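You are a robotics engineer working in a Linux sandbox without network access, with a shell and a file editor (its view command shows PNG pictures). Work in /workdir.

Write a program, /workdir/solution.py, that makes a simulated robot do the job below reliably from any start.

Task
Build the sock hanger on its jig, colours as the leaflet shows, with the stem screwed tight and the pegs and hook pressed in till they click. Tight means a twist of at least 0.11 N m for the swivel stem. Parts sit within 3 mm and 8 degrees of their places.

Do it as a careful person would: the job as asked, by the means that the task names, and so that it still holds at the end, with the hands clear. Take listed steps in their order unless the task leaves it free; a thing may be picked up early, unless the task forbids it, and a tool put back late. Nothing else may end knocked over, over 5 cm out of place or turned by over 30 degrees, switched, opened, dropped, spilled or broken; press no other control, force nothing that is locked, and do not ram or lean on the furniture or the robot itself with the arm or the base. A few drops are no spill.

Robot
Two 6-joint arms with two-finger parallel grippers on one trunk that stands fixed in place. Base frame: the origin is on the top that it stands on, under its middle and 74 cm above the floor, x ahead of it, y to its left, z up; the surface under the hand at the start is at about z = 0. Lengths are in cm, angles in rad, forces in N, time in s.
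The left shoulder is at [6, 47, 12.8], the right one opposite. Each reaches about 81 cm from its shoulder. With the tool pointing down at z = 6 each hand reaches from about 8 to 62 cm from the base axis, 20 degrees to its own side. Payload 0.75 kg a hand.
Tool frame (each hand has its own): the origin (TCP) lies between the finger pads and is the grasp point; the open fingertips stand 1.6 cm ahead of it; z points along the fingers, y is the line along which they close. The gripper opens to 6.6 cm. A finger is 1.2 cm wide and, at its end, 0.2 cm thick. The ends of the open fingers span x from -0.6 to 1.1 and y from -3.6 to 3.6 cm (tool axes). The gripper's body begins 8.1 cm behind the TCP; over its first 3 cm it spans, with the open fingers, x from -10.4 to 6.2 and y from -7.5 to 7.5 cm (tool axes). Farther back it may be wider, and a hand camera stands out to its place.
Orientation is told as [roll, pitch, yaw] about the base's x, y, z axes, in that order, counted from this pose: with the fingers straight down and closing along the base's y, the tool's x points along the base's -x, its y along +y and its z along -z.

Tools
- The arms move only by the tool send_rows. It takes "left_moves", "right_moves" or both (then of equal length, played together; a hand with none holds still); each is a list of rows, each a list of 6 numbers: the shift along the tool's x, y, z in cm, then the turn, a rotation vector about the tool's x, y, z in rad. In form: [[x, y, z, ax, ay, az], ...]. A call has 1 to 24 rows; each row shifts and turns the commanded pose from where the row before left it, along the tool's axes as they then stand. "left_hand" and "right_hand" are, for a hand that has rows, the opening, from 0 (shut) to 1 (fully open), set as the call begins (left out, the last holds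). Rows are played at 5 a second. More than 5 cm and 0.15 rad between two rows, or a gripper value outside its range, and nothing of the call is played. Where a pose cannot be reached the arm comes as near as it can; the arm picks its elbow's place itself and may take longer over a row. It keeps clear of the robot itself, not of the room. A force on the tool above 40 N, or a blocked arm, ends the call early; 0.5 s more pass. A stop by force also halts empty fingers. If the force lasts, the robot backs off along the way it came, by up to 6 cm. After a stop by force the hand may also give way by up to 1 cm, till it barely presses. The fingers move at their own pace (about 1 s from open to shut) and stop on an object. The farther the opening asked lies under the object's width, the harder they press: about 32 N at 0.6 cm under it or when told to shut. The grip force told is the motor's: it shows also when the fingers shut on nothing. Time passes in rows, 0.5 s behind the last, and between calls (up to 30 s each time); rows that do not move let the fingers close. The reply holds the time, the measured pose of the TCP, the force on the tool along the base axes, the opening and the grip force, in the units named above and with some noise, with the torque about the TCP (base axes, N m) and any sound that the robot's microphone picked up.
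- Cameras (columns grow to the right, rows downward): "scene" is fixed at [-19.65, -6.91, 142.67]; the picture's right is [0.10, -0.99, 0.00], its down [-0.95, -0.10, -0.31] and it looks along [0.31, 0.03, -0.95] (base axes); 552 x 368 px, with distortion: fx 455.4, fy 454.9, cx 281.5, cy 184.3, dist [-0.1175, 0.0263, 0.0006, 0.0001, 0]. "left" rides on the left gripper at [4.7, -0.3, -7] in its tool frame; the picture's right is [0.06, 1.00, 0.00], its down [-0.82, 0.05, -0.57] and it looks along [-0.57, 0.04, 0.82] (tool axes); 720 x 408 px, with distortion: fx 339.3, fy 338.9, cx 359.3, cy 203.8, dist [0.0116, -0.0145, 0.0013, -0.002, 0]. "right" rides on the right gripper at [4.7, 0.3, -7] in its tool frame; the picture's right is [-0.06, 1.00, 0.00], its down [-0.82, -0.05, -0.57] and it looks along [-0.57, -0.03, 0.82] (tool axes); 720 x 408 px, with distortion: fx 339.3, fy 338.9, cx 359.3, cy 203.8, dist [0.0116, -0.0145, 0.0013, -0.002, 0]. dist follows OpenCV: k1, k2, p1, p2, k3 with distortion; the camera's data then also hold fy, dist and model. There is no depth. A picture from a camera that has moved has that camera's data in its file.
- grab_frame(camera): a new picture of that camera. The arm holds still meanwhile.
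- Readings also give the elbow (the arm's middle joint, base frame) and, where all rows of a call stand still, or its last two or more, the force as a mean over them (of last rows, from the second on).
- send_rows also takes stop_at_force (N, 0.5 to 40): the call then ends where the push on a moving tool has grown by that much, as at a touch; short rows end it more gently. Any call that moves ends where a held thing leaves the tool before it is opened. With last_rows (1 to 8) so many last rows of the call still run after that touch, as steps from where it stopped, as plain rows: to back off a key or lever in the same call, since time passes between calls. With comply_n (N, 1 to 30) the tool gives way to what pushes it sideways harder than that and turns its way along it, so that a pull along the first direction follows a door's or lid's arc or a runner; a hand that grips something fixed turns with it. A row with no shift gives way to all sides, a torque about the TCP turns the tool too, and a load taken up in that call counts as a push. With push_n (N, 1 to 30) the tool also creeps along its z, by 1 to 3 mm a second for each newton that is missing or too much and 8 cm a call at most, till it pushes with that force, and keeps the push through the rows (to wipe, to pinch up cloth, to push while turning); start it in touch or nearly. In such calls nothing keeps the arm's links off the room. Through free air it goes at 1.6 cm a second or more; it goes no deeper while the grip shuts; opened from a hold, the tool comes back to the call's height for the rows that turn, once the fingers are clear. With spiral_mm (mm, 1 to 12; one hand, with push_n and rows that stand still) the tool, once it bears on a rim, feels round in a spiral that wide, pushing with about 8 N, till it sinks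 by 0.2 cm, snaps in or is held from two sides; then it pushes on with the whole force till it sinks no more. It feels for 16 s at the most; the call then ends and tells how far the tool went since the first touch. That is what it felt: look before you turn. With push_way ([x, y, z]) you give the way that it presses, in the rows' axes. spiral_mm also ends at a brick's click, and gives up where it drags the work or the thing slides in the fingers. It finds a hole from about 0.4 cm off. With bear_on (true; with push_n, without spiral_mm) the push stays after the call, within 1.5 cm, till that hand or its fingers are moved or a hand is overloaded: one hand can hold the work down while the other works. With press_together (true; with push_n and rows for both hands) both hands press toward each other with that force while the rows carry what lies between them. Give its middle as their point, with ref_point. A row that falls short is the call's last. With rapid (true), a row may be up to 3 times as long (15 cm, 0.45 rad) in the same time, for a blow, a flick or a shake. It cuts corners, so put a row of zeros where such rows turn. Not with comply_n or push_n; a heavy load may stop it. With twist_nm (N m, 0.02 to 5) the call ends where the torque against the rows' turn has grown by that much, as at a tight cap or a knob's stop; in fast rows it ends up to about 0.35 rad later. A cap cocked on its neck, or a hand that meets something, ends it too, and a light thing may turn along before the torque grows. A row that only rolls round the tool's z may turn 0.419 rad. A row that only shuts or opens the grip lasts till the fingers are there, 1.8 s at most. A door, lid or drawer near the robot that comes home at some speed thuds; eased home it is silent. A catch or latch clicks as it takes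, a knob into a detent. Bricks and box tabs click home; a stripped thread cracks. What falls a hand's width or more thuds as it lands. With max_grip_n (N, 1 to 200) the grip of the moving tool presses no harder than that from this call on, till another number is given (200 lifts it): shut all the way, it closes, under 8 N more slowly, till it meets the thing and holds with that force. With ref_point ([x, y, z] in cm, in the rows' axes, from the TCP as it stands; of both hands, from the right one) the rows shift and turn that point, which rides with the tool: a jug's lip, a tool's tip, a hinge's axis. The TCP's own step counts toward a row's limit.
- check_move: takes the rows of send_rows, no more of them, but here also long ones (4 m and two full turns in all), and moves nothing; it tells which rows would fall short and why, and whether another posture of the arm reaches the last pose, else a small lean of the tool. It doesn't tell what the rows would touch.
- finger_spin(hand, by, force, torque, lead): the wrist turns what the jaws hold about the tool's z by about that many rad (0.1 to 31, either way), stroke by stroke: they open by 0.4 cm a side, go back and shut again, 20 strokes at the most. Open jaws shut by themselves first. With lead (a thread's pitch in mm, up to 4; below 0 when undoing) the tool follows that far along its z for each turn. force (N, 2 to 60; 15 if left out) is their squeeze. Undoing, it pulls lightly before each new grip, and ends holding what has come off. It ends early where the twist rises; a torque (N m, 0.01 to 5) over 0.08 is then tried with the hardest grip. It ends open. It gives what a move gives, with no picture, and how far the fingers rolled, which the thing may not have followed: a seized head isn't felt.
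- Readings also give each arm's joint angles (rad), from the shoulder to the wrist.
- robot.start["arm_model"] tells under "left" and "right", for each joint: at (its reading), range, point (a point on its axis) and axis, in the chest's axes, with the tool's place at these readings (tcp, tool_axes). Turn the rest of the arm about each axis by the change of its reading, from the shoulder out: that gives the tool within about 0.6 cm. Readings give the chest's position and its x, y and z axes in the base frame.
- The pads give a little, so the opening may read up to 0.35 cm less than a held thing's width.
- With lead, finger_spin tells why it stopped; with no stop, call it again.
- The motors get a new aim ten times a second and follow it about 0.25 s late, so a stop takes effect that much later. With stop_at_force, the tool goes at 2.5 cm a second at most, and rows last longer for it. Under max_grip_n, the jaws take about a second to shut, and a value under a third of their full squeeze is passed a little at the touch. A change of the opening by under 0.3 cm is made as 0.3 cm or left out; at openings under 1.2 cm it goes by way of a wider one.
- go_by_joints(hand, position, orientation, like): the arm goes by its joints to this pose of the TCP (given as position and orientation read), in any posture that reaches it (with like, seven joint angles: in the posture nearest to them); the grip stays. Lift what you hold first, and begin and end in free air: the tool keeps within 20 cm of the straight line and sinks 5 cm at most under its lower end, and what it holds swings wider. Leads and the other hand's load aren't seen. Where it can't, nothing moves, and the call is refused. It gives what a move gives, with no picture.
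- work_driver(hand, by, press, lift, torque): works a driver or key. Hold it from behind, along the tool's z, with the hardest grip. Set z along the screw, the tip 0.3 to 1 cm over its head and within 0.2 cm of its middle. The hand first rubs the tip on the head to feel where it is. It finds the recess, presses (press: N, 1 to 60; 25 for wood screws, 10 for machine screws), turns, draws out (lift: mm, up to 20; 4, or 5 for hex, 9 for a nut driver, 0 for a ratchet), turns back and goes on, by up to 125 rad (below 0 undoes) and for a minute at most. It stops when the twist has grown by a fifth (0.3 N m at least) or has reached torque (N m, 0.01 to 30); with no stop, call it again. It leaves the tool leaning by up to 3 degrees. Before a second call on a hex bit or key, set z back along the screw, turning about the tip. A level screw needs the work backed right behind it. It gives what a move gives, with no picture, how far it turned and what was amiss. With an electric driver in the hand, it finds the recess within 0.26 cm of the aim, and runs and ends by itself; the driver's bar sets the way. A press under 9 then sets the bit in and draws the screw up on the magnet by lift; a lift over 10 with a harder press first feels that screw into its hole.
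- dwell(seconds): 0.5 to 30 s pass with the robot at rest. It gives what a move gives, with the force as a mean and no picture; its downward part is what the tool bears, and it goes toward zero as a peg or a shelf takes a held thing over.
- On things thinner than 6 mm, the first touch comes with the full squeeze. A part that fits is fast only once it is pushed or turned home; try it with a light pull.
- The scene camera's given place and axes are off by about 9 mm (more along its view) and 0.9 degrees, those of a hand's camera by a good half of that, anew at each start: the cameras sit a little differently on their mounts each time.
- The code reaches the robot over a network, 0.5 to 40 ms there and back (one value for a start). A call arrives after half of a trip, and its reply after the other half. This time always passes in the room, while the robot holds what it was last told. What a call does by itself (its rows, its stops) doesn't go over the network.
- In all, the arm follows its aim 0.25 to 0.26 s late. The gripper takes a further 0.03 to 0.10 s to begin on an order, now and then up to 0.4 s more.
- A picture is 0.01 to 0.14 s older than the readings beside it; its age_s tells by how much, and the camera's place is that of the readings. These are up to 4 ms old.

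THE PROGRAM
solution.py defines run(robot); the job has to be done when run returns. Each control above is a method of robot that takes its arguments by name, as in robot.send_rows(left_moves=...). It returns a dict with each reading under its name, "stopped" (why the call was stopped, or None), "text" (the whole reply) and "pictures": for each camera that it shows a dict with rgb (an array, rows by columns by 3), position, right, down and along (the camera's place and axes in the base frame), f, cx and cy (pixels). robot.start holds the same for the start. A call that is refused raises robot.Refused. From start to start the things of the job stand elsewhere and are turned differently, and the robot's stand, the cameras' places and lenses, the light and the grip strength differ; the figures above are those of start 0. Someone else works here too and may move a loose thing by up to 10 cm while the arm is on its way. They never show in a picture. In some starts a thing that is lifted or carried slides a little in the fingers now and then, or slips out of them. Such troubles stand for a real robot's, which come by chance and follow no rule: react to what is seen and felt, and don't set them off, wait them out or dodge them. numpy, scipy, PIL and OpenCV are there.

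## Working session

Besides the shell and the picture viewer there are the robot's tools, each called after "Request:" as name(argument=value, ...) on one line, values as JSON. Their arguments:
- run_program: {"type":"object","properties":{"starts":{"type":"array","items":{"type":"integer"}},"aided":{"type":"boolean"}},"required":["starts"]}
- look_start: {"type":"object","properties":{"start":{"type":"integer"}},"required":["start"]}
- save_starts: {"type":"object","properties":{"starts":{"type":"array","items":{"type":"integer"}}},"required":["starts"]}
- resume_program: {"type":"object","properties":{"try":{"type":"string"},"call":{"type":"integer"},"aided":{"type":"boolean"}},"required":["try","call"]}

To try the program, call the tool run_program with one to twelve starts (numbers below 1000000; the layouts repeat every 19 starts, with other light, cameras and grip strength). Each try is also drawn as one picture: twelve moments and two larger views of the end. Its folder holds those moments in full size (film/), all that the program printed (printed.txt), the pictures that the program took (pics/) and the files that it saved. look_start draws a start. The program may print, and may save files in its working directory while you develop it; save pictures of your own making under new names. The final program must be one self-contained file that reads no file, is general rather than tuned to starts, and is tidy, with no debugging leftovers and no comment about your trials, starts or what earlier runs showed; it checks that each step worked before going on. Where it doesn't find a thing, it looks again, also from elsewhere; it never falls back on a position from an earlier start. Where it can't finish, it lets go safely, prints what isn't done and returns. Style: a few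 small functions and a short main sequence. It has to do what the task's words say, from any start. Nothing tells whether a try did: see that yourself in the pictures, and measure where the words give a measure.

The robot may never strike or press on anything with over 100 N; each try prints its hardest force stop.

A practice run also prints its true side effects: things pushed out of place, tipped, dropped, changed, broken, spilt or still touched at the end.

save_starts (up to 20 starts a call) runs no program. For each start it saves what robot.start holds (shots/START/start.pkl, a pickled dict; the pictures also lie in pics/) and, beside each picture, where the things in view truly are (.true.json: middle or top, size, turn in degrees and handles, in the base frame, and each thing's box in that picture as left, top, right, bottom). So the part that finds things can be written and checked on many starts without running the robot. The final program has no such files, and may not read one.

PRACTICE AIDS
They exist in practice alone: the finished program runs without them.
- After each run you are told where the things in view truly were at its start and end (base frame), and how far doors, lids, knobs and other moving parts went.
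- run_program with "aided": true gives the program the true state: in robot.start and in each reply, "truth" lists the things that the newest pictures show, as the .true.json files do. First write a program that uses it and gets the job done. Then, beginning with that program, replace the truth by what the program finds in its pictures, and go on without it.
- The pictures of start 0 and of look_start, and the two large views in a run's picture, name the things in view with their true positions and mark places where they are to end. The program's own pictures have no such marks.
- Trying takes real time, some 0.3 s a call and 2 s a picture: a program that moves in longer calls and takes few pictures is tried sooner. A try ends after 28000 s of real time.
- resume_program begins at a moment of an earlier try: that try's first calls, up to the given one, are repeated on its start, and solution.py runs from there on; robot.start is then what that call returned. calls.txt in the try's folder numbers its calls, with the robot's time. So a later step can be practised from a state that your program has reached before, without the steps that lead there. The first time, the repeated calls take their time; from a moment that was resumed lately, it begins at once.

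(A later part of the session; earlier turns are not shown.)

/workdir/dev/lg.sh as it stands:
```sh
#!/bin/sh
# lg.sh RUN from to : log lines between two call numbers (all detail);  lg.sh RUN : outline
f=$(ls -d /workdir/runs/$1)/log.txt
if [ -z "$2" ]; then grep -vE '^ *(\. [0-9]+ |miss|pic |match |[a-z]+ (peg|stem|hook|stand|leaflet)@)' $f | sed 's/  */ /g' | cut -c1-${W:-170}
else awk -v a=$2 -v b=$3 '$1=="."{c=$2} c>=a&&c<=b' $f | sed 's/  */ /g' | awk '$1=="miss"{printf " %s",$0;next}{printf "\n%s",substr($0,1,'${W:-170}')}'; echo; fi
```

```bash
cd /workdir; cat src/a_base.py; sh dev/lg.sh 058_start107 590 617; sh dev/lg.sh 058_start115 268 284
```

```text
"""Builds the sock hanger on its jig: twelve pegs as the leaflet shows, then the stem, then the hook.

Lengths are in cm and angles in rad. A pose is a 4 x 4 matrix; most helpers also take stacks of poses.
"""
from collections import namedtuple
from contextlib import suppress
from itertools import product

import cv2
import numpy as np
from numpy.linalg import inv, norm
from scipy.optimize import least_squares
from scipy.spatial.transform import Rotation


class Trouble(Exception):
    """A step did not go as planned."""


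class NoWay(Trouble):
    """No free path was found."""


class Stopped(Trouble):
    """The robot ended a move early."""


# ---------------------------------------------------------------- poses and solids

X, Y, Z = range(3)
UP = np.array([0.0, 0.0, 1.0])
CHANCE = np.random.default_rng(0)
Solid = namedtuple("Solid", "pose half radius pad")  # a box, widened by a radius round its z axis


def unit(v):
    return v / norm(v, axis=-1, keepdims=True)


def shift(*xyz):
    offset = np.stack(np.broadcast_arrays(*xyz), -1) if len(xyz) == 3 else np.asarray(xyz[0])
    pose = np.tile(np.eye(4), offset.shape[:-1] + (1, 1))
    pose[..., :3, 3] = offset
    return pose


def turn(axis, angle):
    pose = np.tile(np.eye(4), np.shape(angle) + (1, 1))
    i, j = (axis + 1) % 3, (axis + 2) % 3
    pose[..., i, i] = pose[..., j, j] = np.cos(angle)
    pose[..., j, i], pose[..., i, j] = np.sin(angle), -np.sin(angle)
    return pose


def from_row(row):
    """The pose for a shift followed by a rotation vector."""
    pose = shift(row[..., :3])
    pose[..., :3, :3] = Rotation.from_rotvec(row[..., 3:]).as_matrix()
    return pose


def to_row(pose):
    return np.concatenate([at(pose), Rotation.from_matrix(pose[..., :3, :3]).as_rotvec()], -1)


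def at(pose):
    return pose[..., :3, 3]


def between(start, goal, count):
    """So many poses on the straight way from one pose to another, the goal last."""
    return start @ from_row(np.linspace(0, 1, count + 1)[1:, None] * to_row(inv(start) @ goal))


def carry(pose, points):
    return points @ pose[..., :3, :3].swapaxes(-1, -2) + pose[..., None, :3, 3]


def grid(*axes):
    """All combinations of the given values, one array for each axis."""
    return np.array(list(product(*axes)), float).T


def gaps(points, solid):
    """How far each point lies outside a solid's padding."""
    beyond = np.abs(carry(inv(solid.pose), points)) - solid.half
    out = np.maximum(beyond, 0)
    side = np.hypot(out[:, 0], out[:, 1]) + np.minimum(beyond[:, :2].max(1), 0) - solid.radius
    inside = np.minimum(np.maximum(side, beyond[:, 2]), 0)
    return np.hypot(np.maximum(side, 0), out[:, 2]) + inside - solid.pad


def clearance(balls, solids, most=3.0):
    """The least gap to any solid, for each set of balls (rows of x, y, z, radius)."""
    flat = balls.reshape(-1, 4)
    gap = np.full(len(flat), most, float)
    for solid in solids:
        reach = np.abs(solid.pose[:3, :3]) @ np.add(solid.half, [solid.radius, solid.radius, 0])
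        reach, middle = reach + solid.pad + most, at(solid.pose)
        near = np.flatnonzero(flat[:, Z] - flat[:, 3] < middle[Z] + reach[Z])
        for axis in (Y, X):
            near = near[np.abs(flat[near, axis] - middle[axis]) - flat[near, 3] < reach[axis]]
        gap[near] = np.minimum(gap[near], gaps(flat[near, :3], solid) - flat[near, 3])
    return gap.reshape(balls.shape[:-1]).min(-1)


def skin(sections, step, radius):
    """Balls over the surface of a block given by its cross-sections (z, x0, x1, y0, y1)."""
    def spaced(a, b):
        return np.linspace(a, b, int(np.max(np.abs(np.subtract(b, a))) / step) + 2)
    levels = np.vstack([spaced(a, b)[:-1] for a, b in zip(sections, sections[1:])] + [sections[-1]])
    return np.array([(x, y, z, radius) for z, x0, x1, y0, y1 in levels
                     for x in spaced(x0, x1) for y in spaced(y0, y1)
                     if x in (x0, x1) or y in (y0, y1) or z == levels[0][0]])


def carry_balls(pose, balls):
    points = carry(pose, balls[:, :3])
    return np.concatenate([points, np.broadcast_to(balls[:, 3:], points.shape[:-1] + (1,))], -1)


# ---------------------------------------------------------------- the arms

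OPEN = 6.6
TIP = 1.6  # the fingertips' place along the tool's z
FINGER = skin([(TIP, -.42, .82, 0, .2), (-3.8, -2.1, 2.9, 0, 2.2), (-5, -1.8, 2.6, 0, 2.4),
               (-7.5, -1.5, 2.3, 0, 2.4)], 1.2, 0.02)
FINGER_CORNERS = np.vstack([grid((-.45, .85), (0, .25), [TIP]).T, grid((-1.8, 2.2), (0, 2.2), (-3.8, -7)).T])
KNUCKLE_CORNERS = grid((-1.8, 2.3), (1.5, 4), (-3.8, -7)).T
PALM = np.vstack([skin([(-7.5, -1.3, 2.3, -7.5, 7.5), (-9.8, -1.3, 2.3, -7.5, 7.5)], 1.9, 0.2),
                  skin([(-7.2, 2.3, 6.3, -1.1, 1.1), (-9.6, 2.3, 6.3, -1.1, 1.1)], 1.4, 0.1),
                  skin([(-9.7, -10.2, 2, -3.3, 3.3), (-13.7, -11.6, 2, -3.3, 3.3)], 2.3, 0.5),
                  [(0, 0, z, 3.6) for z in (-15, -18, -21)]])
FOREARM = np.array([(x, 0, 0, 3.8) for x in range(0, 30, 3)], float)
LOWEST = np.array([-2.9, -1.7, 0.45, -2.95, 0.35, -2.97])  # the wrist stays bent one way
HIGHEST = np.array([2.9, 1.15, 2.95, 2.95, 2.12, 2.97])
DEAD_BAND = np.array([4, 3, 6, 2.5, 2, 3.5]) * 1e-3  # how far friction makes each joint trail its aim,
BAND_BY_REACH = np.array([0, .19, 0, 0, 0, 0]) * 1e-3  # and how much more for each cm that the arm reaches out
GIVE = np.array([3, 3, 5, 12, 15, 30]) * 1e-5  # rad for each N cm on a joint
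TRANSIT_ROOM = 2.0


def hand(width):
    finger = FINGER + [0, width / 2, 0, 0]
    return np.vstack([finger, finger * [1, -1, 1, 1], PALM])


class Arm:
    """One arm: its kinematics, corrected by calibration, and its moves."""

    def __init__(self, robot, side):
        self.robot, self.side = robot, side
        self.sign = 1 if side == "left" else -1
        self.shoulder = np.add(robot.start["arm_model"][side]["point"][1], [0, 0, 12.8])
        self.errors = np.zeros(18)  # of the joints' zeros, the shoulder's pose and the camera's pose
        self.load = self.hold = None  # the part in the fingers, and its pose in the tool's frame
        self.clicked = False
        self.read(robot.start)
        self.aim, self.sag = self.q, np.zeros(6)

    def links(self, q):
        """Poses of the upper arm, the forearm and the tool for joint angles free of error."""
        q = np.moveaxis(q, -1, 0)
        upper = shift(self.shoulder) @ turn(Z, -self.sign * q[0]) @ turn(Y, q[1])
        fore = upper @ shift(6, 0, 30) @ turn(Y, q[2] - np.pi / 2)
        wrist = turn(X, -self.sign * q[3]) @ turn(Y, q[4]) @ turn(X, -self.sign * q[5])
        return upper, fore, fore @ shift(30, 0, 0) @ wrist @ shift(20, 0, 0) @ turn(Y, np.pi / 2)

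    def footing(self):
        return shift(self.shoulder) @ from_row(self.errors[6:12]) @ shift(-self.shoulder)

    def tool(self, q=None):
        """Where the tool truly is at these readings of the joints."""
        return self.footing() @ self.links((self.q if q is None else q) + self.errors[:6])[2]

    def joints(self, pose, slack=0):
        """Readings that put the tool at a pose; NaN if it is out of reach."""
        pose = inv(self.footing()) @ pose
        x, y, z = np.moveaxis(at(pose) - 20 * pose[..., :3, Z] - self.shoulder, -1, 0)
        out, upper, kink = np.hypot(x, y), np.hypot(6, 30), np.arctan2(6, 30)
        span = np.hypot(out, z)
        with np.errstate(invalid="ignore"):
            lift = np.pi / 2 - np.arctan2(z, out) - np.arccos((span ** 2 + 36) / (2 * upper * span)) - kink
            elbow = np.pi - np.arccos((1836 - span ** 2) / (60 * upper)) + kink
        swing = np.arctan2(y, x)
        w = turn(Y, np.pi / 2 - lift - elbow) @ turn(Z, -swing) @ pose @ turn(Y, -np.pi / 2)
        q = np.stack([-self.sign * swing, lift, elbow, -self.sign * np.arctan2(w[..., 1, 0], -w[..., 2, 0]),
                      np.arccos(w[..., 0, 0].clip(-1, 1)), -self.sign * np.arctan2(w[..., 0, 1], w[..., 0, 2])], -1)
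        q = q - self.errors[:6]
        return np.where(((q > LOWEST - slack) & (q < HIGHEST + slack)).all(-1, keepdims=True), q, np.nan)

    def jacobian(self, q):
        poses = self.links(q + np.vstack([np.zeros(6), 1e-5 * np.eye(6)]))[2]
        return to_row(inv(poses[0]) @ poses[1:]).T / 1e-5

    def balls(self, q, width, loaded=True):
        """The forearm, the hand and what it holds, as balls."""
        _, fore, tool = (self.footing() @ link for link in self.links(q + self.errors[:6]))
        balls = hand(width)
        if self.load and loaded:
            balls = np.vstack([balls, carry_balls(self.hold, self.load.kind.balls)])
        return np.concatenate([carry_balls(tool, balls), carry_balls(fore, FOREARM)], -2)

    def fingers(self, corners=FINGER_CORNERS):
        """The corners of each finger."""
        return [carry(self.tool(), (corners + [0, self.width / 2, 0]) * [1, side, 1]) for side in (1, -1)]

    def solids(self, q=None):
        """The arm as an obstacle for the other one."""
        upper, fore, tool = self.links((self.q if q is None else q) + self.errors[:6])
        return [Solid(upper @ shift(3, 0, 15), (6, 4, 19), 0, 3),
                Solid(fore @ shift(15, 0, 0), (18, 4, 4), 0, 3),
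                Solid(tool @ shift(.4, 0, -3), (3, 4.5, 4.6), 0, 2),
                Solid(tool @ shift(2.5, 0, -8.6), (3.8, 7.5, 1.3), 0, 2.5),
                Solid(tool @ shift(-4, 0, -12), (7.5, 3.3, 2.3), 0, 2.5),
                Solid(tool @ shift(0, 0, -18), (0, 0, 5), 3.6, 2.5),
                *([Solid(tool @ self.hold, (0, 0, 7.5), 2.5, 1)] if self.load else [])]

    def read(self, reply):
        """Takes in a reply; the joints' coarse readings are sharpened by that of the tool's pose."""
        self.reply, self.width = reply, reply[self.side + "_width"]
        roll, pitch, yaw = reply[self.side + "_orientation"]
        told = shift(reply[self.side + "_position"]) @ turn(Z, yaw) @ turn(Y, pitch) @ turn(X, roll)
        q = np.delete(reply[self.side + "_joint angles"], 2)
        weights = np.array([.1, .1, .1, 1, 1, 1])
        slope = weights[:, None] * self.jacobian(q)
        miss = weights * to_row(inv(self.links(q)[2]) @ told @ turn(Y, np.pi))
        self.q = q + np.linalg.solve(slope.T @ slope + np.eye(6), slope.T @ miss)

    def spaced(self, corners, fine=1):
        """Joint angles through the corners, near enough to each other to be played as rows."""
        path = []
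        for a, b in zip(corners, corners[1:]):
            poses = self.links(np.linspace(a, b, 9))[2]
            steps = to_row(inv(poses[:-1]) @ poses[1:])
            count = 8 * max(norm(steps[:, :3], axis=1).max() / 4, norm(steps[:, 3:], axis=1).max() / .12)
            path.extend(np.linspace(a, b, int(max(count, np.abs(b - a).max() / .15) * fine) + 2)[1:])

    def settle(self):
        """Tells the robot outright to stay where it is, so that its aim is known exactly."""
        told = (self.reply[self.side + name] for name in ("_position", "_orientation", "_joint angles"))
        self.aim = self.q
        self.read(self.robot.go_by_joints(hand=self.side, **dict(zip(("position", "orientation", "like"), told))))

    def play(self, aims, width=None, **options):
        """Sends the motors through a list of aims, and listens for a click."""
        aims = self.spaced([self.aim, *aims])
        if width is not None:
            options[self.side + "_hand"] = min(width / OPEN, 1.0)
        for part in np.split(aims, range(24, len(aims), 24)):
            poses = self.links(np.vstack([self.aim, part]))[2]
            options[self.side + "_moves"] = np.round(to_row(inv(poses[:-1]) @ poses[1:]), 7).tolist()
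            self.read(self.robot.send_rows(**options))
            self.clicked |= any(word in str(self.reply.get("heard")) for word in ("snap", "click"))
            self.aim = part[-1]
            if self.reply["stopped"] or "out of reach" in self.reply["text"] or norm(self.aim - self.q) > .4:
                self.aim = self.q
                raise Stopped(self.reply["stopped"] or "the %s arm did not follow" % self.side)

    def aims_for(self, path):
        """Aims that lie beyond a path of the joints by their sag and their friction."""
        _, elbow, tool = self.links(path[-1])
        band = DEAD_BAND + BAND_BY_REACH * norm((at(elbow + tool) / 2 - self.shoulder)[:2])
        way, aims = np.zeros(6), []
        for before, q in zip([self.q, *path], path):
            way = np.clip(way + (q - before) / .004, -1, 1)
            aims.append(q + self.sag + band * way)
        return aims

    def follow(self, path, **options):
        """Moves the joints along a path, and learns their sag."""
        gone, aims = norm((path[-1] - self.q)[:5]), self.aims_for(path)
        self.play([*aims, aims[-1]], **options)
        if norm(self.reply[self.side + "_wrist_force"]) < 14:
            miss = path[-1] - self.q
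            self.sag = self.sag + miss * min(.45 + gone, 1, (.012 + .05 * gone) / np.abs(miss).max())

    def slide(self, goal, step=1.5, **options):
        self.follow(self.line(goal, step), **options)

    def line(self, goal, step):
        """Joint angles along the straight line from the tool's pose to another."""
        move = to_row(inv(self.tool()) @ goal)
        count = int(max(norm(move[:3]) / step, norm(move[3:]) / .08)) + 1
        path = self.joints(between(self.tool(), goal, count), slack=.07)
        if not (np.abs(np.diff([self.q, *path], axis=0)) < .7).all():
            raise Trouble("the %s arm cannot follow the line" % self.side)
        return path

    def trace(self, poses, within=.2):
        """Goes gently through the poses, correcting the tool's place at each."""
        for pose in poses:
            misses, sag = [at(self.tool() - pose)], self.sag
            while len(misses) < 2 or norm(misses[-1] * [1, 1, .7]) > within and len(misses) < 6:
                self.slide(pose, np.clip(norm(misses[-1]) / 3, .15, .6), stop_at_force=22)
                misses.append(at(self.tool() - pose))
                if len(misses) > 3 and min(misses[-2:] @ unit(misses[-3])) > max(.5, .7 * norm(misses[-3])):
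                    self.sag = sag
                    raise Trouble("something is in the way of the %s hand" % self.side)

    def press(self, goal):
        """Pushes straight down to the goal ever harder, eases off, and if nothing clicked tries afresh."""
        for most in (23, 26, 29):
            aims = self.aims_for(self.line(goal, .3))
            give = GIVE * (-UP @ goal[:3, :3] @ self.jacobian(aims[-1])[:3])
            self.play(aims + np.linspace(0, 3, len(aims))[:, None] * give)
            for force in range(7, 48, 4):
                short = (self.tool() - goal)[Z, 3]
                if self.clicked or short < -.5 or self.reply[self.side + "_wrist_force"][Z] > most:
                    break
                self.play([aims[-1] + force * give] * 2)
            self.play([self.q + self.sag] * 3)
            if self.clicked or abs(short) > .8:
                return
            self.trace([shift(0, 0, short + .5) @ goal], .1)

    def grip(self, width, **options):
        for _ in range(2):
            with suppress(Stopped):
                return self.play([self.aim] * 2, width, **options)

    def route(self, goal, solids, width):
        """Corners of a free path to the goal: straight if it can be, else by ever wider detours."""
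        ends = clearance(self.balls(np.array([self.q, goal]), width), solids)
        for attempt in range(1000):
            size = .15 + attempt % 90 / 60
            detour = CHANCE.normal([0, -.18, -.3, 0, 0, 0], [.25, .2, .25, .3, .4, .5], (2, 6)) * size
            along = np.sort(CHANCE.uniform(-.5, 1.5, (2, 1)), 0).clip(0, 1)
            vias = (self.q + along * (goal - self.q) + detour).clip(LOWEST, HIGHEST)
            corners = [self.q, *vias[:(attempt > 0) + (attempt > 10)], goal]
            path = self.spaced(corners, fine=2)
            gone = np.cumsum(norm(np.diff([self.q, *path], axis=0), axis=1)) * 4
            need = np.minimum(np.minimum(ends[0] + gone, ends[1] + gone[-1] - gone) - .3, TRANSIT_ROOM)
            if all((clearance(self.balls(path[k::3], width), solids) >= need[k::3]).all()
                   for k in range(min(3, len(path)))):
                return corners
        raise NoWay("no free way for the %s arm" % self.side)

    def travel(self, goal, solids, width=None):
        corners = self.route(goal, solids, max(self.width, width or 0))
        self.follow(self.spaced(np.repeat(corners, 2, 0)[1:-1]), width=width)  # a pause keeps corners from being cut

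 . 590 1182.8 r 4 [47.58 -5.19 12.57] F [-4.6, -4.5, -0.8] Tz 0.02 w 0.9 0.1 q [-0.01 0.93 -0.76]   miss [ 0.22 -0.11 0.32]
 . 591 1184.2 r 4 [47.52 -5.01 12.5 ] F [0.3, 0.6, 0.6] Tz 0.04 w 0.9 0.0 q [-0.02 0.92 -0.75]   miss [0.15 0.06 0.25]
 . 592 1185.3 r 3 [47.33 -5.06 12.22] F [2.4, 3.2, 0.4] Tz -0.01 w 0.9 0.1 q [-0.01 0.92 -0.75]   miss [-0.03 0.02 -0.03]
 . 593 1186.4 r 2 [47.29 -5.05 11.89] F [1.8, 1.8, 5.9] Tz 0.02 w 0.86 0.0 q [-0.01 0.89 -0.75] 
 . 594 1187.3 r 2 [47.24 -5.05 11.86] F [2.6, 3.4, 8.9] Tz -0.01 w 0.79 0.1 q [-0.01 0.89 -0.75] 
 . 595 1188.3 r 2 [47.25 -5.03 11.86] F [4.0, 5.3, 14.2] Tz -0.04 w 0.79 0.1 q [-0.01 0.89 -0.75] 
 . 596 1189.2 r 2 [47.23 -5.02 11.84] F [0.4, 1.3, 15.5] Tz 0.0 w 0.76 0.0 q [-0.01 0.9 -0.75] 
 . 597 1190.2 r 2 [47.21 -5.01 11.83] F [4.3, 6.2, 20.2] Tz -0.01 w 0.76 0.0 q [-0.01 0.9 -0.75] 
 . 598 1191.1 r 2 [47.19 -5. 11.81] F [4.7, 4.7, 22.7] Tz 0.1 w 0.72 0.1 q [-0.01 0.9 -0.75] 
 . 599 1192.1 r 2 [47.16 -4.99 11.8 ] F [8.9, 9.6, 27.9] Tz 0.12 w 0.68 0.0 q [-0.01 0.9 -0.75] 
 . 600 1193.4 r 4 [47.22 -5.09 11.91] F [3.2, 2.4, 0.6] Tz 0.01 w 0.86 0.0 q [-0.01 0.9 -0.75] 
 . 601 1194.8 r 4 [47.26 -5.12 12.33] F [-4.1, -4.5, -1.2] Tz 0.04 w 0.9 0.0 q [-0.02 0.93 -0.75]   miss [-0.11 -0.05 0.03]
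 . 602 1195.7 r 2 [47.21 -5.07 12.39] F [-5.1, -3.6, -1.2] Tz -0.02 w 0.9 0.0 q [-0.01 0.93 -0.75]   miss [-0.16 0.01 0.1 ]
 . 603 1196.8 r 3 [47.29 -5.01 12.4 ] F [-2.4, -1.8, -0.3] Tz -0.01 w 0.9 0.1 q [-0.01 0.92 -0.75]   miss [-0.08 0.07 0.1 ]
 . 604 1197.8 r 2 [47.29 -5.01 12.4 ] F [-2.4, -1.1, 0.9] Tz -0.05 w 0.9 0.0 q [-0.01 0.92 -0.75]   miss [-0.07 0.07 0.1 ]
 . 605 1198.7 r 2 [47.3 -5.01 12.39] F [-1.4, -1.4, -0.4] Tz 0.0 w 0.9 0.0 q [-0.01 0.92 -0.75]   miss [-0.07 0.07 0.09]
 . 606 1199.9 r 3 [47.43 -4.91 11.86] F [1.4, 1.9, 9.0] Tz 0.02 w 0.86 0.0 q [-0.01 0.9 -0.75] 
 . 607 1200.8 r 2 [47.41 -4.88 11.84] F [0.0, 0.3, 11.2] Tz -0.01 w 0.83 0.0 q [-0.01 0.89 -0.75] 
 . 608 1201.8 r 2 [47.38 -4.9 11.82] F [-0.9, 0.4, 12.9] Tz 0.05 w 0.79 0.0 q [-0.01 0.9 -0.75] 
 . 609 1202.7 r 2 [47.38 -4.89 11.81] F [2.0, 3.4, 18.8] Tz -0.01 w 0.79 0.1 q [-0.01 0.9 -0.75] 
 . 610 1203.7 r 2 [47.36 -4.85 11.77] F [2.5, 5.3, 22.0] Tz 0.01 w 0.79 0.0 q [-0.01 0.9 -0.75] 
 . 611 1204.6 r 2 [47.32 -4.83 11.73] F [6.4, 8.6, 22.8] Tz 0.03 w 0.72 0.1 q [-0. 0.9 -0.75] 
 . 612 1205.6 r 2 [47.3 -4.8 11.71] F [5.3, 8.9, 26.8] Tz 0.02 w 0.72 0.0 q [-0.01 0.9 -0.75] 
 . 613 1206.5 r 2 [47.26 -4.78 11.7 ] F [6.3, 8.7, 28.7] Tz 0.03 w 0.68 0.1 q [-0. 0.9 -0.76] 
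 . 614 1207.5 r 2 [47.24 -4.76 11.68] F [8.9, 12.2, 31.3] Tz 0.14 w 0.65 0.1 q [-0. 0.9 -0.76] 
 . 615 1209.0 r 5 [47.35 -4.84 11.8 ] F [-1.5, -2.6, 1.0] Tz 0.0 w 0.86 0.1 q [-0. 0.89 -0.76] 
 . 616 1210.4 r 4 [47.43 -5.1 12.15] F [-2.0, -2.7, -1.9] Tz 0.05 w 0.9 0.1 q [-0.01 0.92 -0.76]   miss [ 0.06 -0.03 -0.03]
 . 617 1212.0 r 5 [47.45 -5.13 17.38] F [0.0, -0.3, -3.0] Tz 0.03 w 0.9 0.2 q [-0.01 1.09 -0.75]   miss [ 0.09 -0.05 -0.55]
!! mount Trouble('the white peg did not click')
> clear_hands call 617 ev 143

 . 268 477.2 r 4 [ 13.61 -23.88 3.7 ] F [-0.4, 2.2, -1.6] Tz -0.02 w 3.33 0.1 q [-0.64 0.92 -1.09]   miss [ 0.13 0. -0.07]
 . 269 478.9 r 5 [ 14.45 -23.59 1.95] F [-0.3, 0.3, 1.9] Tz -0.03 w 3.33 0.1 q [-0.69 0.84 -1.04]   miss [ 0.12 0.3 -0.01]
 . 270 480.3 r 4 [ 14.33 -23.68 1.89] F [-1.5, 2.9, -0.9] Tz -0.05 w 3.33 0.1 q [-0.68 0.83 -1.05]   miss [ 0. 0.21 -0.08]
 . 271 481.4 r 3 [ 14.35 -23.76 1.95] F [0.6, 3.8, -1.5] Tz 0.0 w 3.33 0.1 q [-0.68 0.83 -1.05]   miss [ 0.02 0.13 -0.02]
 . 272 482.6 r 2 [ 14.44 -23.93 1.98] F [0.8, 1.1, -0.1] Tz -0.02 w 2.23 33.0 q [-0.69 0.84 -1.05] 
 > plan_lift right call 272 ev 64
 < plan_lift Move(right room 0.80 score 0.80 w2.23 to [ 14.44 -23.93 11.98] z[ 0.43 -0. -0.9 ] q[ 1.57 -0.05 2.52 -0.69 0.84 -1.05] None) [ 0. 0. 10.] cpu 0.1
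 . 273 484.4 r 5 [ 14.35 -24.23 3.9 ] F [-0.2, -0.6, -2.5] Tz 0.0 w 2.23 33.4 q [-0.63 0.91 -1.13]   miss [-0.09 -0.3 -0.07]
 . 274 486.1 r 6 [ 14.25 -24.42 6.52] F [-0.1, 0.6, -2.5] Tz -0.07 w 2.23 33.1 q [-0.58 1.01 -1.21]   miss [-0.19 -0.49 0.04]
 . 275 487.7 r 5 [ 14.32 -24.06 6.46] F [0.6, -4.1, -0.8] Tz 0.01 w 2.23 32.8 q [-0.59 1. -1.21]   miss [-0.12 -0.13 -0.02]
 . 276 489.2 r 5 [ 14.15 -24.59 11.9 ] F [-0.1, 0.4, -2.8] Tz 0.01 w 2.23 33.6 q [-0.52 1.2 -1.34]   miss [-0.28 -0.65 -0.08]
 < fetch right cpu 1.5
 > set_in right red peg(4.2,-4.2) call 276 ev 65
 > come_near right red peg(4.2,-4.2) 0 call 276 ev 66
 . 277 494.4 r 23 [ 37.79 -13.97 24.92] F [-2.7, -1.7, -0.8] Tz 0.12 w 2.23 32.7 q [ 1.04 0.67 -1.37] 
 . 278 498.8 l 18 [29.78 -1.83 18.79] F [-0.5, 5.6, -1.0] Tz -0.02 w 6.6 0.1 q [-0.31 0.98 0.7 ] 
 pic 59 left call 279 [23.53 2.33 22.5 ]
 . 280 503.3 r 17 [40.47 -8.7 17.96] F [-2.6, -2.3, -0.3] Tz 0.04 w 2.23 33.0 q [ 1.26 0.5 -1.56]   miss [0.19 0.59 0.6 ]
 . 281 504.9 r 5 [40.51 -8.92 17.81] F [3.2, 2.4, -1.2] Tz 0.06 w 2.23 32.6 q [ 1.24 0.49 -1.53]   miss [0.23 0.37 0.46]
 . 282 506.4 r 5 [40.47 -8.91 17.85] F [3.8, 3.8, -2.0] Tz 0.06 w 2.23 33.2 q [ 1.23 0.49 -1.52]   miss [0.19 0.39 0.49]
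 !! come_near Trouble('something is in the way of the right hand')
 !! set_in Trouble('something is in the way of the right hand')
!! mount Trouble('something is in the way of the right hand')
> clear_hands call 282 ev 67
 . 283 507.4 r 2 [40.43 -8.92 17.84] F [4.9, 2.0, -1.1] Tz 0.08 w 2.23 33.2 q [ 1.23 0.49 -1.52] 
 > lay_down right call 283 ev 68
 . 284 511.9 l 19 [33.1 43.2 34.76] F [3.9, 0.4, 2.7] Tz 0.07 w 6.6 0.1 q [0. 1.7 0. ] 
```

```bash
cd /workdir; cat dev/t_pr.py; cat dev/t_end.py; cat dev/build.sh
```

```text
# lateral drift of the tool in presses, and the lean that the peg ends with: t_pr.py RUN..
exec(open('/workdir/dev/lib.py').read())
import re
R=[]
vec=lambda s:np.array(s.replace(',',' ').split(),float)
for run in sys.argv[1:]:
    D_=Dump(run);L=open(f'/workdir/runs/{run}/log.txt').read().split('\n');ring=None;last={}
    for v in D_.d['views']:
        for t in v['truth']:
            if t['name']=='hanger ring': ring=t
        for t in v['truth']:
            if t['name']=='hanging peg' and 5.7<t['centre'][2]<6.4 and ring:
                rel=(np.array(t['centre'])-ring['centre'])[:2];k=norm(EYES[:,:2]-rel,axis=1).argmin();last.setdefault(k,[]).append((*(rel-EYES[k,:2]),t['tilt']))
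    for i,l in enumerate(L):
        if '> press_peg' in l: xy=vec(re.search(r'peg\((.*?)\)',l)[1]);k=norm(EYES[:,:2]-xy,axis=1).argmin();peg=True
        if '> press_hook' in l: peg=False
        if '> press ' in l and peg:
            side=l.split()[2];j=i-1;assert 'miss' in L[j],L[j];miss=vec(re.search(r'\[(.*?)\]',L[j])[1]);p0=vec(re.search(r'\[(.*?)\]',L[j-1])[1]);goal=p0-miss
            P=[]
            for m in L[i+1:i+40]:
                if not m.strip().startswith('.'): break
                a=re.findall(r'\[(.*?)\]',m);P.append((vec(a[0]),vec(a[1])))
                if 'HEARD' in m: break
            if 'HEARD' not in m or k not in last: continue
            sh=np.array([6,47*(1 if side=='left' else -1)]);u=unit(goal[:2]-sh);w=np.array([-u[1],u[0]]);o=np.mean(last[k],0)
            R.append((norm(goal[:2]-sh),miss[:2]@u,miss[:2]@w,(P[0][0]-goal)[:2]@u,(P[-1][0]-goal)[:2]@u,(P[-1][0]-goal)[:2]@w,o[:2]@u,o[:2]@w,o[2],len(P),P[-1][1][2],norm(o[:2]),P[0][0][2]-P[-1][0][2]))
R=np.array(R);print(len(R),'cols: reach miss_r miss_t first_r snap_r snap_t peg_r peg_t tilt steps F off left')
for a,b in ((30,42),(42,46),(46,50),(50,54),(54,57),(57,70)):
    m=(R[:,0]>=a)&(R[:,0]<b)
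    if m.any(): print(a,b,m.sum(),'mean',R[m].mean(0),'\n         sd  ',R[m].std(0))
print('corr drift-lean',np.corrcoef(R[:,4]-R[:,1],R[:,6])[0,1],np.corrcoef(R[:,4],R[:,6])[0,1],np.corrcoef(R[:,5],R[:,7])[0,1]);print(R[np.argsort(-R[:,11])[:12]])
print('tilt hist',np.bincount(R[:,8].round().astype(int)))
# last true pose of each mounted peg against the ring: t_end.py RUN..
exec(open('/workdir/dev/lib.py').read())
R=[]
for run in sys.argv[1:]:
    d=pickle.load(open(f'/workdir/runs/{run}/dump.pkl','rb'));last={};ring=None
    for n,v in enumerate(d['views']):
        for t in v['truth']:
            if t['name']=='hanger ring': ring=t
        for t in v['truth']:
            if t['name']=='hanging peg' and 5.7<t['centre'][2]<6.4 and ring:
                rel=(np.array(t['centre'])-ring['centre'])[:2];yaw=np.radians(ring['yaw']+90) if 'yaw' in ring else 0
                e=carry(turn(Z,yaw),EYES)[:,:2];k=norm(e-rel,axis=1).argmin();last[k]=(norm(e[k]-rel),t['tilt'],rel-e[k],t['centre'][2],n)
    R+=[(*x,run,k) for k,x in last.items()]
print(ring);R.sort(key=lambda r:-r[0]);print(len(R),np.percentile([r[0] for r in R],[50,90,99,100]),np.percentile([r[1] for r in R],[50,90,99,100]))
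for r in R[:14]: print('%.2f tilt %s'%r[:2],*r[2:])
#!/bin/sh
# dev build: sh dev/build.sh [extra files]; final build: sh dev/build.sh final
cd /workdir
if [ "$1" = final ]; then cat src/[a-y]_*.py > solution.py; else cat src/[a-y]_*.py dev/shim.py "$@" > solution.py; fi
python -m py_compile solution.py && wc -l solution.py
```

```bash
cd /workdir; export OMP_NUM_THREADS=1; python dev/t_pr.py $(for i in $(seq 107 118); do echo 058_start$i; done); sh dev/lg.sh 058_start107 560 590 | tail -32
```

```text
142 cols: reach miss_r miss_t first_r snap_r snap_t peg_r peg_t tilt steps F off left
30 42 11 mean [40.31  0.01  0.03  0.   -0.02 -0.03  0.01  0.06  0.59  3.18 14.22  0.09  0.48] 
         sd   [0.36 0.07 0.07 0.06 0.05 0.09 0.04 0.07 0.56 1.03 3.92 0.04 0.12]
42 46 29 mean [44.18  0.02 -0.    0.06 -0.    0.01  0.03  0.    0.66  3.62 13.82  0.06  0.59] 
         sd   [1.4  0.06 0.07 0.1  0.08 0.08 0.04 0.04 0.76 1.13 3.27 0.03 0.21]
46 50 23 mean [47.91  0.01 -0.01  0.1   0.05 -0.01  0.01  0.    0.83  3.83 15.09  0.06  0.59] 
         sd   [1.36 0.06 0.07 0.15 0.12 0.05 0.05 0.04 1.17 1.13 3.79 0.03 0.21]
50 54 47 mean [51.36 -0.   -0.    0.07 -0.01 -0.01  0.02  0.01  0.61  4.68 15.5   0.07  0.75] 
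         sd   [1.06 0.06 0.06 0.07 0.09 0.09 0.05 0.05 0.59 1.2  3.42 0.03 0.23]
57 70 32 mean [58.28  0.02  0.03  0.2  -0.1   0.03  0.04 -0.02  2.25  4.09 15.07  0.09  0.9 ] 
         sd   [0.65 0.06 0.06 0.11 0.11 0.13 0.06 0.07 1.44 0.95 3.26 0.05 0.25]
corr drift-lean -0.261474529025603 -0.2819871431742835 -0.40075848153484767
[[59.16 -0.1   0.02  0.32 -0.3  -0.03  0.11 -0.17  5.    5.   18.1   0.2   1.59]
 [59.5  -0.01  0.14 -0.04 -0.28  0.21  0.11 -0.13  3.    3.   10.2   0.17  0.81]
 [46.5   0.07  0.02  0.09 -0.05  0.02  0.15  0.01  4.83  3.   12.5   0.15  0.56]
 [57.81  0.11  0.02  0.33 -0.09  0.36  0.01 -0.15  5.    5.   15.9   0.15  0.91]
 [58.23 -0.11  0.02  0.06 -0.27 -0.03  0.13  0.08  4.    4.   15.2   0.15  0.8 ]
 [43.48  0.09 -0.    0.09  0.02  0.07  0.13 -0.06  2.    3.   13.    0.15  0.68]
 [40.11 -0.05 -0.1  -0.06 -0.09 -0.08  0.01  0.15  0.    2.   10.3   0.15  0.43]
 [57.62  0.02 -0.06  0.25 -0.18 -0.23  0.08  0.12  3.    6.   20.2   0.15  1.12]
 [40.75 -0.09  0.08 -0.01 -0.04  0.01 -0.    0.14  1.    4.   17.3   0.14  0.43]
 [58.97  0.11 -0.06  0.13 -0.16 -0.18  0.13  0.01  2.35  4.   15.1   0.13  0.86]
 [58.98 -0.04  0.02  0.2  -0.05  0.08  0.1  -0.09  3.    3.   10.4   0.13  0.69]
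 [51.24 -0.1   0.06 -0.01 -0.02  0.09  0.11  0.08  0.    5.   19.9   0.13  0.69]]
tilt hist [60 48 18  9  3  4]
 . 567 1150.1 l 15 [46.81 -5.22 17.31] F [-3.6, 6.2, -0.8] Tz 0.0 w 2.23 28.8 q [-0.83 0.75 1.11]   miss [ 0.08 -0.14 -0.05]
 < come_near view121 cpu 0.5
 > watch left view121 call 567 ev 138
 pic 122 right call 568 [ 40.29 -23.5 22.27]
 < watch white peg@[47.4 -5.47 17. ][-0. -0. 1.] hold [-0.09 -0. 0.71] [-0.83 0. -0.55] TRUE-EST [ 0.02 0.13 -0.3 ] tilt 2/0 cpu 0.1
 . 569 1151.6 l 4 [46.8 -5.18 17.11] F [2.9, -5.4, 0.2] Tz -0.02 w 2.23 29.5 q [-0.83 0.74 1.13]   miss [ 0.06 -0.1 0.09]
 . 570 1153.5 l 5 [46.79 -5.12 15.88] F [-0.6, -0.7, 1.6] Tz 0.02 w 2.23 29.5 q [-0.87 0.72 1.18]   miss [ 0.06 -0.04 0.11]
 . 571 1155.1 l 5 [46.71 -5.14 14.61] F [-0.4, -1.5, 1.4] Tz 0.03 w 2.23 29.5 q [-0.9 0.69 1.21]   miss [-0.03 -0.05 0.1 ]
 > watch left view121 [arr] call 571 ev 139
 pic 123 right call 572 [ 40.26 -23.51 22.19]
 < watch white peg@[47.26 -5.37 13.99][-0.01 0.01 1. ] hold [ 0.19 -0. 0.84] [-0.83 0. -0.56] TRUE-EST [-0.06 0.16 0.01] tilt 2/1 cpu 0.1
 . 573 1156.6 l 4 [46.69 -5.25 12.97] F [0.2, -0.4, 2.3] Tz 0.04 w 2.23 29.0 q [-0.93 0.67 1.25]   miss [-0.05 -0.17 -0.04]
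 > leave left white peg(11.5,0.0) call 573 ev 140
 . 574 1157.8 l 2 [46.76 -5.17 13.01] F [1.1, -0.4, 1.7] Tz -0.05 w 3.35 0.1 q [-0.95 0.67 1.27] 
 . 575 1159.6 l 6 [43.36 -3.86 18.87] F [2.4, -4.8, -0.6] Tz -0.03 w 3.35 0.1 q [-0.88 0.77 1.2 ]   miss [-0.12 0.21 -0.34]
 > press_peg white peg(11.5,0.0) call 575 ev 141
 . 576 1164.4 l 21 [34.05 42.86 34.93] F [3.7, -1.2, 3.1] Tz 0.09 w 3.35 0.1 q [-0. 1.7 0. ] 
 . 577 1166.1 r 6 [47.14 -5.01 17.06] F [-5.0, -5.3, -2.5] Tz 0.02 w 0.9 0.0 q [-0.01 1.09 -0.76] 
 . 578 1167.7 r 5 [47.44 -5.07 15.53] F [5.9, 5.8, 1.1] Tz 0.05 w 0.9 0.1 q [-0.01 1.02 -0.76]   miss [ 0.07 0.01 -0.2 ]
 . 579 1168.8 r 3 [47.4 -5.19 15.49] F [1.5, 0.7, -1.6] Tz 0.08 w 0.9 0.1 q [-0.01 1.03 -0.75]   miss [ 0.03 -0.11 -0.24]
 . 580 1170.0 r 3 [47.4 -5.14 15.55] F [-1.1, -1.4, -2.1] Tz -0.02 w 0.9 0.1 q [-0.01 1.03 -0.75]   miss [ 0.03 -0.06 -0.18]
 > press right arr call 580 ev 142
 . 581 1173.1 r 13 [47.5 -4.62 13.39] F [0.4, 2.3, 12.3] Tz -0.03 w 0.86 0.0 q [-0.01 0.9 -0.75] 
 . 582 1174.1 r 2 [47.39 -4.65 13.15] F [1.2, 2.4, 12.8] Tz 0.03 w 0.83 0.2 q [-0.01 0.9 -0.75] 
 . 583 1175.0 r 2 [47.39 -4.88 12.65] F [1.9, 1.5, 14.3] Tz 0.02 w 0.79 0.1 q [-0.01 0.9 -0.75] 
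 . 584 1176.0 r 2 [47.43 -5.28 12.21] F [0.9, 1.2, 17.3] Tz -0.04 w 0.79 0.1 q [-0.01 0.9 -0.76] 
 . 585 1176.9 r 2 [47.4 -5.28 12.19] F [1.6, 1.0, 18.9] Tz -0.02 w 0.76 0.1 q [-0.01 0.9 -0.76] 
 . 586 1177.8 r 2 [47.38 -5.28 12.16] F [3.3, 4.4, 20.2] Tz -0.02 w 0.76 0.1 q [-0.01 0.9 -0.76] 
 . 587 1178.8 r 2 [47.3 -5.44 11.75] F [4.0, 5.1, 23.8] Tz -0.02 w 0.72 0.1 q [-0.01 0.91 -0.76] 
 . 588 1180.1 r 4 [47.38 -5.48 11.86] F [-1.3, -1.1, -0.6] Tz 0.01 w 0.9 0.1 q [-0.01 0.9 -0.76] 
 . 589 1181.5 r 4 [47.53 -5.32 12.44] F [-4.4, -6.2, -0.8] Tz 0.04 w 0.9 0.0 q [-0.01 0.92 -0.76]   miss [ 0.16 -0.24 0.19]
 . 590 1182.8 r 4 [47.58 -5.19 12.57] F [-4.6, -4.5, -0.8] Tz 0.02 w 0.9 0.1 q [-0.01 0.93 -0.76]   miss [ 0.22 -0.11 0.32]
```

```bash
cd /workdir; cat src/d_bench.py
```

```text
# ---------------------------------------------------------------- the bench

WALLS = [box(82, 0, 50, 10, 90, 50), box(30, 67, 50, 90, 10, 50), box(30, -67, 50, 90, 10, 50),
         Solid(shift(-2, 0, 50), (0, 0, 50), 6, 0)]
TABLE = box(30, 0, -5, 90, 90, 5)
UNSEEN = [box(45, 0, 8, 37, 50, 9), box(70, 0, 14, 15, 40, 14)]  # kept clear of till the things are found
PARK = np.array([.15, -.35, 1.55, 0, 1.7, 0])
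WANTED = [(STEM, "black", 1), (HOOK, "blue", 1), (STAND, "wood", 2), (LEAFLET, "white", 1),
          (PEG, "red", 4), (PEG, "yellow", 4), (PEG, "white", 4)]
AROUND = np.arange(0, 6.2, np.pi / 4)


def cameras(target, azimuths, tilts, distances, rolls=np.arange(-3, 3.2, .4)):
    """Poses of a camera that looks at a point."""
    azimuth, tilt, distance, roll = grid(azimuths, tilts, distances, rolls)
    return shift(target) @ turn(Z, azimuth) @ turn(Y, tilt) @ shift(0, 0, distance) @ turn(X, np.pi) @ turn(Z, roll)


def screened(points, poses, solids, shares):
    """For each camera pose, the share of the points with a solid on some stretch of the line toward it."""
    spots = np.linspace(*shares, 12)[:, None] * (at(poses)[:, None, None] - points[:, None]) + points[:, None]
    return np.mean(clearance(np.insert(spots, 3, 0, -1), solids, .1) < 0, 1)


class Bench:
    """The two arms, and what is known of the things between them."""

    def __init__(self, robot):
        self.robot, self.arms = robot, [Arm(robot, "left"), Arm(robot, "right")]
        self.fixed = [Thing(FOOT, None, shift(6, 47, 0)), Thing(FOOT, None, shift(6, -47, 0)),
                      Thing(MAST, None, shift(-2, 0, 0))]
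        self.ring, self.loose, self.unseen = None, [], UNSEEN
        self.placed, self.begun = {}, None  # the parts on the ring, by their seats; and the seat last worked on
        self.move, self.failed = None, []  # the move last begun, and those that led to trouble
        self.dragged = {}  # how far each stand was moved, told by its being on the left
        for arm in self.arms:
            view = View(robot.start["pictures"][arm.side], arm)
            arm.mount, arm.table_tone = view.mount, view.table_tone()

    def other(self, arm):
        return self.arms[arm is self.arms[0]]

    def things(self):
        return self.fixed + list(self.placed.values()) + self.loose

    def all(self, kind, colour):
        return [thing for thing in self.loose if (thing.kind, thing.colour) == (kind, colour)]

    def solids(self, but=()):
        return WALLS + self.unseen + [solid for thing in self.things() if thing not in but for solid in thing.solids()]

    def go(self, arm, q, width=None):
        arm.travel(q, [TABLE, *self.solids(), *self.other(arm).solids()], width)

    def park(self, *arms):
        for arm in arms:
            if np.abs(arm.q - PARK).max() > .15:
                self.go(arm, PARK)

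    def picture(self, arm):
        return View(self.robot.grab_frame(camera=arm.side)["pictures"][arm.side], arm)

    def postures(self, arm, poses, also=()):
        """The postures that put the arm's camera at the poses; NaN unless they are well clear of everything."""
        q, solids = arm.joints(poses @ inv(arm.mount)), [TABLE, *self.solids(), *self.other(arm).solids(), *also]
        able = np.flatnonzero(np.isfinite(q[:, 0]))
        q[able[clearance(arm.balls(q[able], OPEN), solids) < 2.5]] = np.nan
        return q

    def look(self, arm, poses, costs=0, also=()):
        """A view from the best of some camera poses, in a list that is empty if none can be reached."""
        q = self.postures(arm, poses, also)
        costs = costs + .1 * norm(q - arm.q, axis=1)
        for k in np.argsort(costs)[:np.isfinite(costs).sum()][:12:4]:
            with suppress(NoWay):
                self.go(arm, q[k], OPEN)
                return [self.picture(arm)]
        return []

    def look_across(self, arm, part, sides, holder=(), costs=0):
        """A view from one of some sides on a part above the ring, with nothing before it nor the leaflet behind."""
        points = carry(part.pose, part.kind.balls[[0, len(part.kind.balls) // 2, -1], :3])
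        points[:, Z] = np.maximum(points[:, Z], RING_TOP + 1)
        poses = cameras(points.mean(0), sides, (.85, 1, 1.15), (18, 22, 27))
        before = [*self.solids([part]), *(solid._replace(pad=.3) for solid in holder[3:6])]
        costs = np.repeat(costs + 0 * sides, len(poses) // len(sides)) + 3 * screened(points, poses, before, (.1, .9))
        costs += screened(points, poses, self.all(LEAFLET, "white")[0].solids(2.5), (0, -1.8))
        costs += .03 * norm(at(poses) - points[0], axis=1) + .5 * poses[:, Z, Z] ** 2
        return self.look(arm, poses, costs, holder)

    def look_down(self, spots):
        views = []
        for arm in self.arms:
            self.park(self.other(arm))
            mine = [spot for spot in spots if (spot[Y] > 0) == (arm.sign > 0)]
            while mine:
                mine.sort(key=lambda spot: -norm(spot - at(arm.tool())[:2]))
                spot = np.r_[mine.pop(), 0]
                poses = cameras(spot, AROUND[::2], (0, .15, .3), (33, 37) if self.unseen else (23, 28, 33, 37))
                patch = spot + grid(*[(-2, -1.2, 0, 1.2, 2)] * 2, [1]).T
                costs = screened(patch, poses, self.solids(), (.06, .4)) + .015 * np.maximum(32 - poses[:, Z, 3], 0)
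                views += self.look(arm, poses, costs)
        return views

    def find_things(self, views):
        """Finds everything anew. Returns how many things are missing."""
        self.loose = []
        for view in views:
            view.uncover()
        for thing in self.things():
            thing.hide_in(views)
        for kind, colour, count in WANTED:
            count -= sum((part.kind, part.colour) == (kind, colour) for part in self.placed.values())
            self.loose += find(views, kind, colour, count)
        self.loose = [thing for thing in self.loose if self.possible(thing)]
        self.unseen = UNSEEN * (sum(thing.kind in (STEM, HOOK, STAND, LEAFLET) for thing in self.things()) < 5)
        return sum(count for _, _, count in WANTED) - len(self.loose) - len(self.placed)

    def possible(self, thing):
        """Whether a part that seems to be seen could be there, and not within a stand or the like."""
        bulky = [solid for other in self.fixed + self.all(STAND, "wood") for solid in other.solids()]
        least = -1.4 if thing.kind is PEG else -.8
        return not len(thing.kind.balls) or clearance(carry_balls(thing.pose, thing.kind.balls), bulky) > least

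    def survey(self):
        """Looks the bench over; where things are missing, also along the stands and the jig, and farther out."""
        self.loose, self.unseen = [], UNSEEN
        views = self.look_down(grid((16, 31, 46), (-40, -27, -14, 14, 27, 40)).T)
        for arm in self.arms:
            views += self.look(arm, cameras([55, 8 * arm.sign, 8], (2.8, 3.1, 3.4), (.5, .7, .9), (26, 31)))
            self.park(arm)
        if self.find_things(views):
            edges = np.vstack([grid((-7, 7), (-6.5, 6.5), [0]).T, grid((-13.4, 13.4), [0], [0]).T])
            spots = [carry(stand.pose, edges) for stand in self.all(STAND, "wood")]
            spots.append(at(self.ring @ turn(Z, AROUND) @ shift(16, 0, 0)))
            views += self.look_down(np.vstack(spots)[:, :2])
            if self.find_things(views):
                views += self.look_down(np.vstack([grid((24, 40, 56), (-50, 50)).T, grid([57], (-33, -17, 17, 33)).T]))
                self.find_things(views)
        if len(self.all(STAND, "wood")) < 2 or not self.all(LEAFLET, "white"):
            raise Trouble("the stands and the leaflet were not all found")
        self.unseen = []

    def check(self, view):
        """Brings what is known into line with a new view."""
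        for thing in self.things():
            if thing not in self.loose or self.confirm(thing, view):
                thing.hide_in([view])
            elif thing.kind is PEG:
                self.loose.remove(thing)
            else:
                raise Trouble("the %s is not where it was" % thing)
        for kind, colour, _ in WANTED[-3:]:
            self.loose += find([view], kind, colour, 2, .65)

    def confirm(self, thing, view):
        """Fits a thing's pose anew if the view shows it well. Returns whether it is still about where it was."""
        before, (match, seen) = thing.pose, thing.match([view])
        near = norm(at(view.pose - thing.pose)) < 2 * view.pose[Z, 3]
        if thing.kind is not PEG and thing.lacks(view) > (.5 if len(thing.kind.balls) else .15):
            return False
        if thing.kind is STAND and near and seen > .2:
            thing.refine([view], (.4, .4, 0, 0, 0, .03), blurs=(12, 5, 2))
            return norm(at(thing.pose - before)) < 1
        white_peg = thing.kind is PEG and thing.colour == "white"
        if white_peg and near and seen > .55 and match < .25 * seen:  # mere sheen on the table
            return False
        if near and seen > .55 and match > .3 * seen:
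            if white_peg and at(inv(thing.pose) @ view.pose)[Z] > 2:
                view.hide(carry(thing.pose, PEG.pieces[0][1::2]))  # its shaded end looks like the table
            thing.refine_at_rest([view])
        return not (near and thing.kind is PEG and thing.lacks(view) > .25)


def varied(postures, count):
    """So many of the postures, as unlike each other as can be."""
    postures = postures[np.isfinite(postures[:, 0])]
    chosen = [postures[0]]
    for _ in range(count):
        apart = norm((postures[:, None] - chosen) * [2, 2, 2, 1, 1, .4], axis=-1).min(1)
        chosen.append(postures[apart.argmax()])
    return sorted(chosen[1:], key=lambda q: q[5])


def locate_ring(bench):
    """The ring's rough pose."""
    for arm in bench.arms:
        arm.settle()
        bench.go(arm, PARK, OPEN)
        arm.table_tone = bench.picture(arm).table_tone()
    for x, y in ((35, 0), (27, 8), (27, -8), (43, 8), (43, -8)):
        arm = bench.arms[y < 0]
        bench.park(bench.other(arm))
        for view in bench.look(arm, cameras([x, y, 8], AROUND, (.1, .3, .5), [35])):
            ring = find_ring(view, shift(x, y, 0), 20, np.arange(-.75, .8, .15))
            if ring is not None:
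                return shift(0, 0, -ring[Z, 3]) @ ring
    raise Trouble("the ring was not found")


def calibrate(bench):
    """Looks at the ring from many postures, to learn its pose and the errors of the arms' readings."""
    ring, sightings, misses = locate_ring(bench), [], []
    for arm in bench.arms:
        bench.park(bench.other(arm))
        poses = cameras(at(ring) + 8 * UP, AROUND, (.1, .4, .7), (22, 27, 33), np.arange(-3, 3.2, .7))
        for q in varied(bench.postures(arm, poses), 10):
            bench.go(arm, q, OPEN)
            view = bench.picture(arm)
            rough = find_ring(view, ring, 7, (-.08, 0, .08))
            camera = None if rough is None else camera_by_ring(view, rough)
            if camera is not None:
                sightings.append((view, camera))
                ring, misses = solve_errors(bench.arms, ring, sightings)
    if np.sum(np.less(misses, 8)) < 16:
        raise Trouble("the views of the ring do not agree")
    bench.ring = ring
    bench.fixed.append(Thing(JIG, None, ring))
```

```bash
cd /workdir; sh dev/build.sh final; grep -n "truth\|open(\|pickle\|imwrite\|\.save" solution.py; cp solution.py tmp/final_v1.py; md5sum solution.py
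```

```text
1604 solution.py
f0333b124754b7914daa6110ebf39fec  solution.py
```

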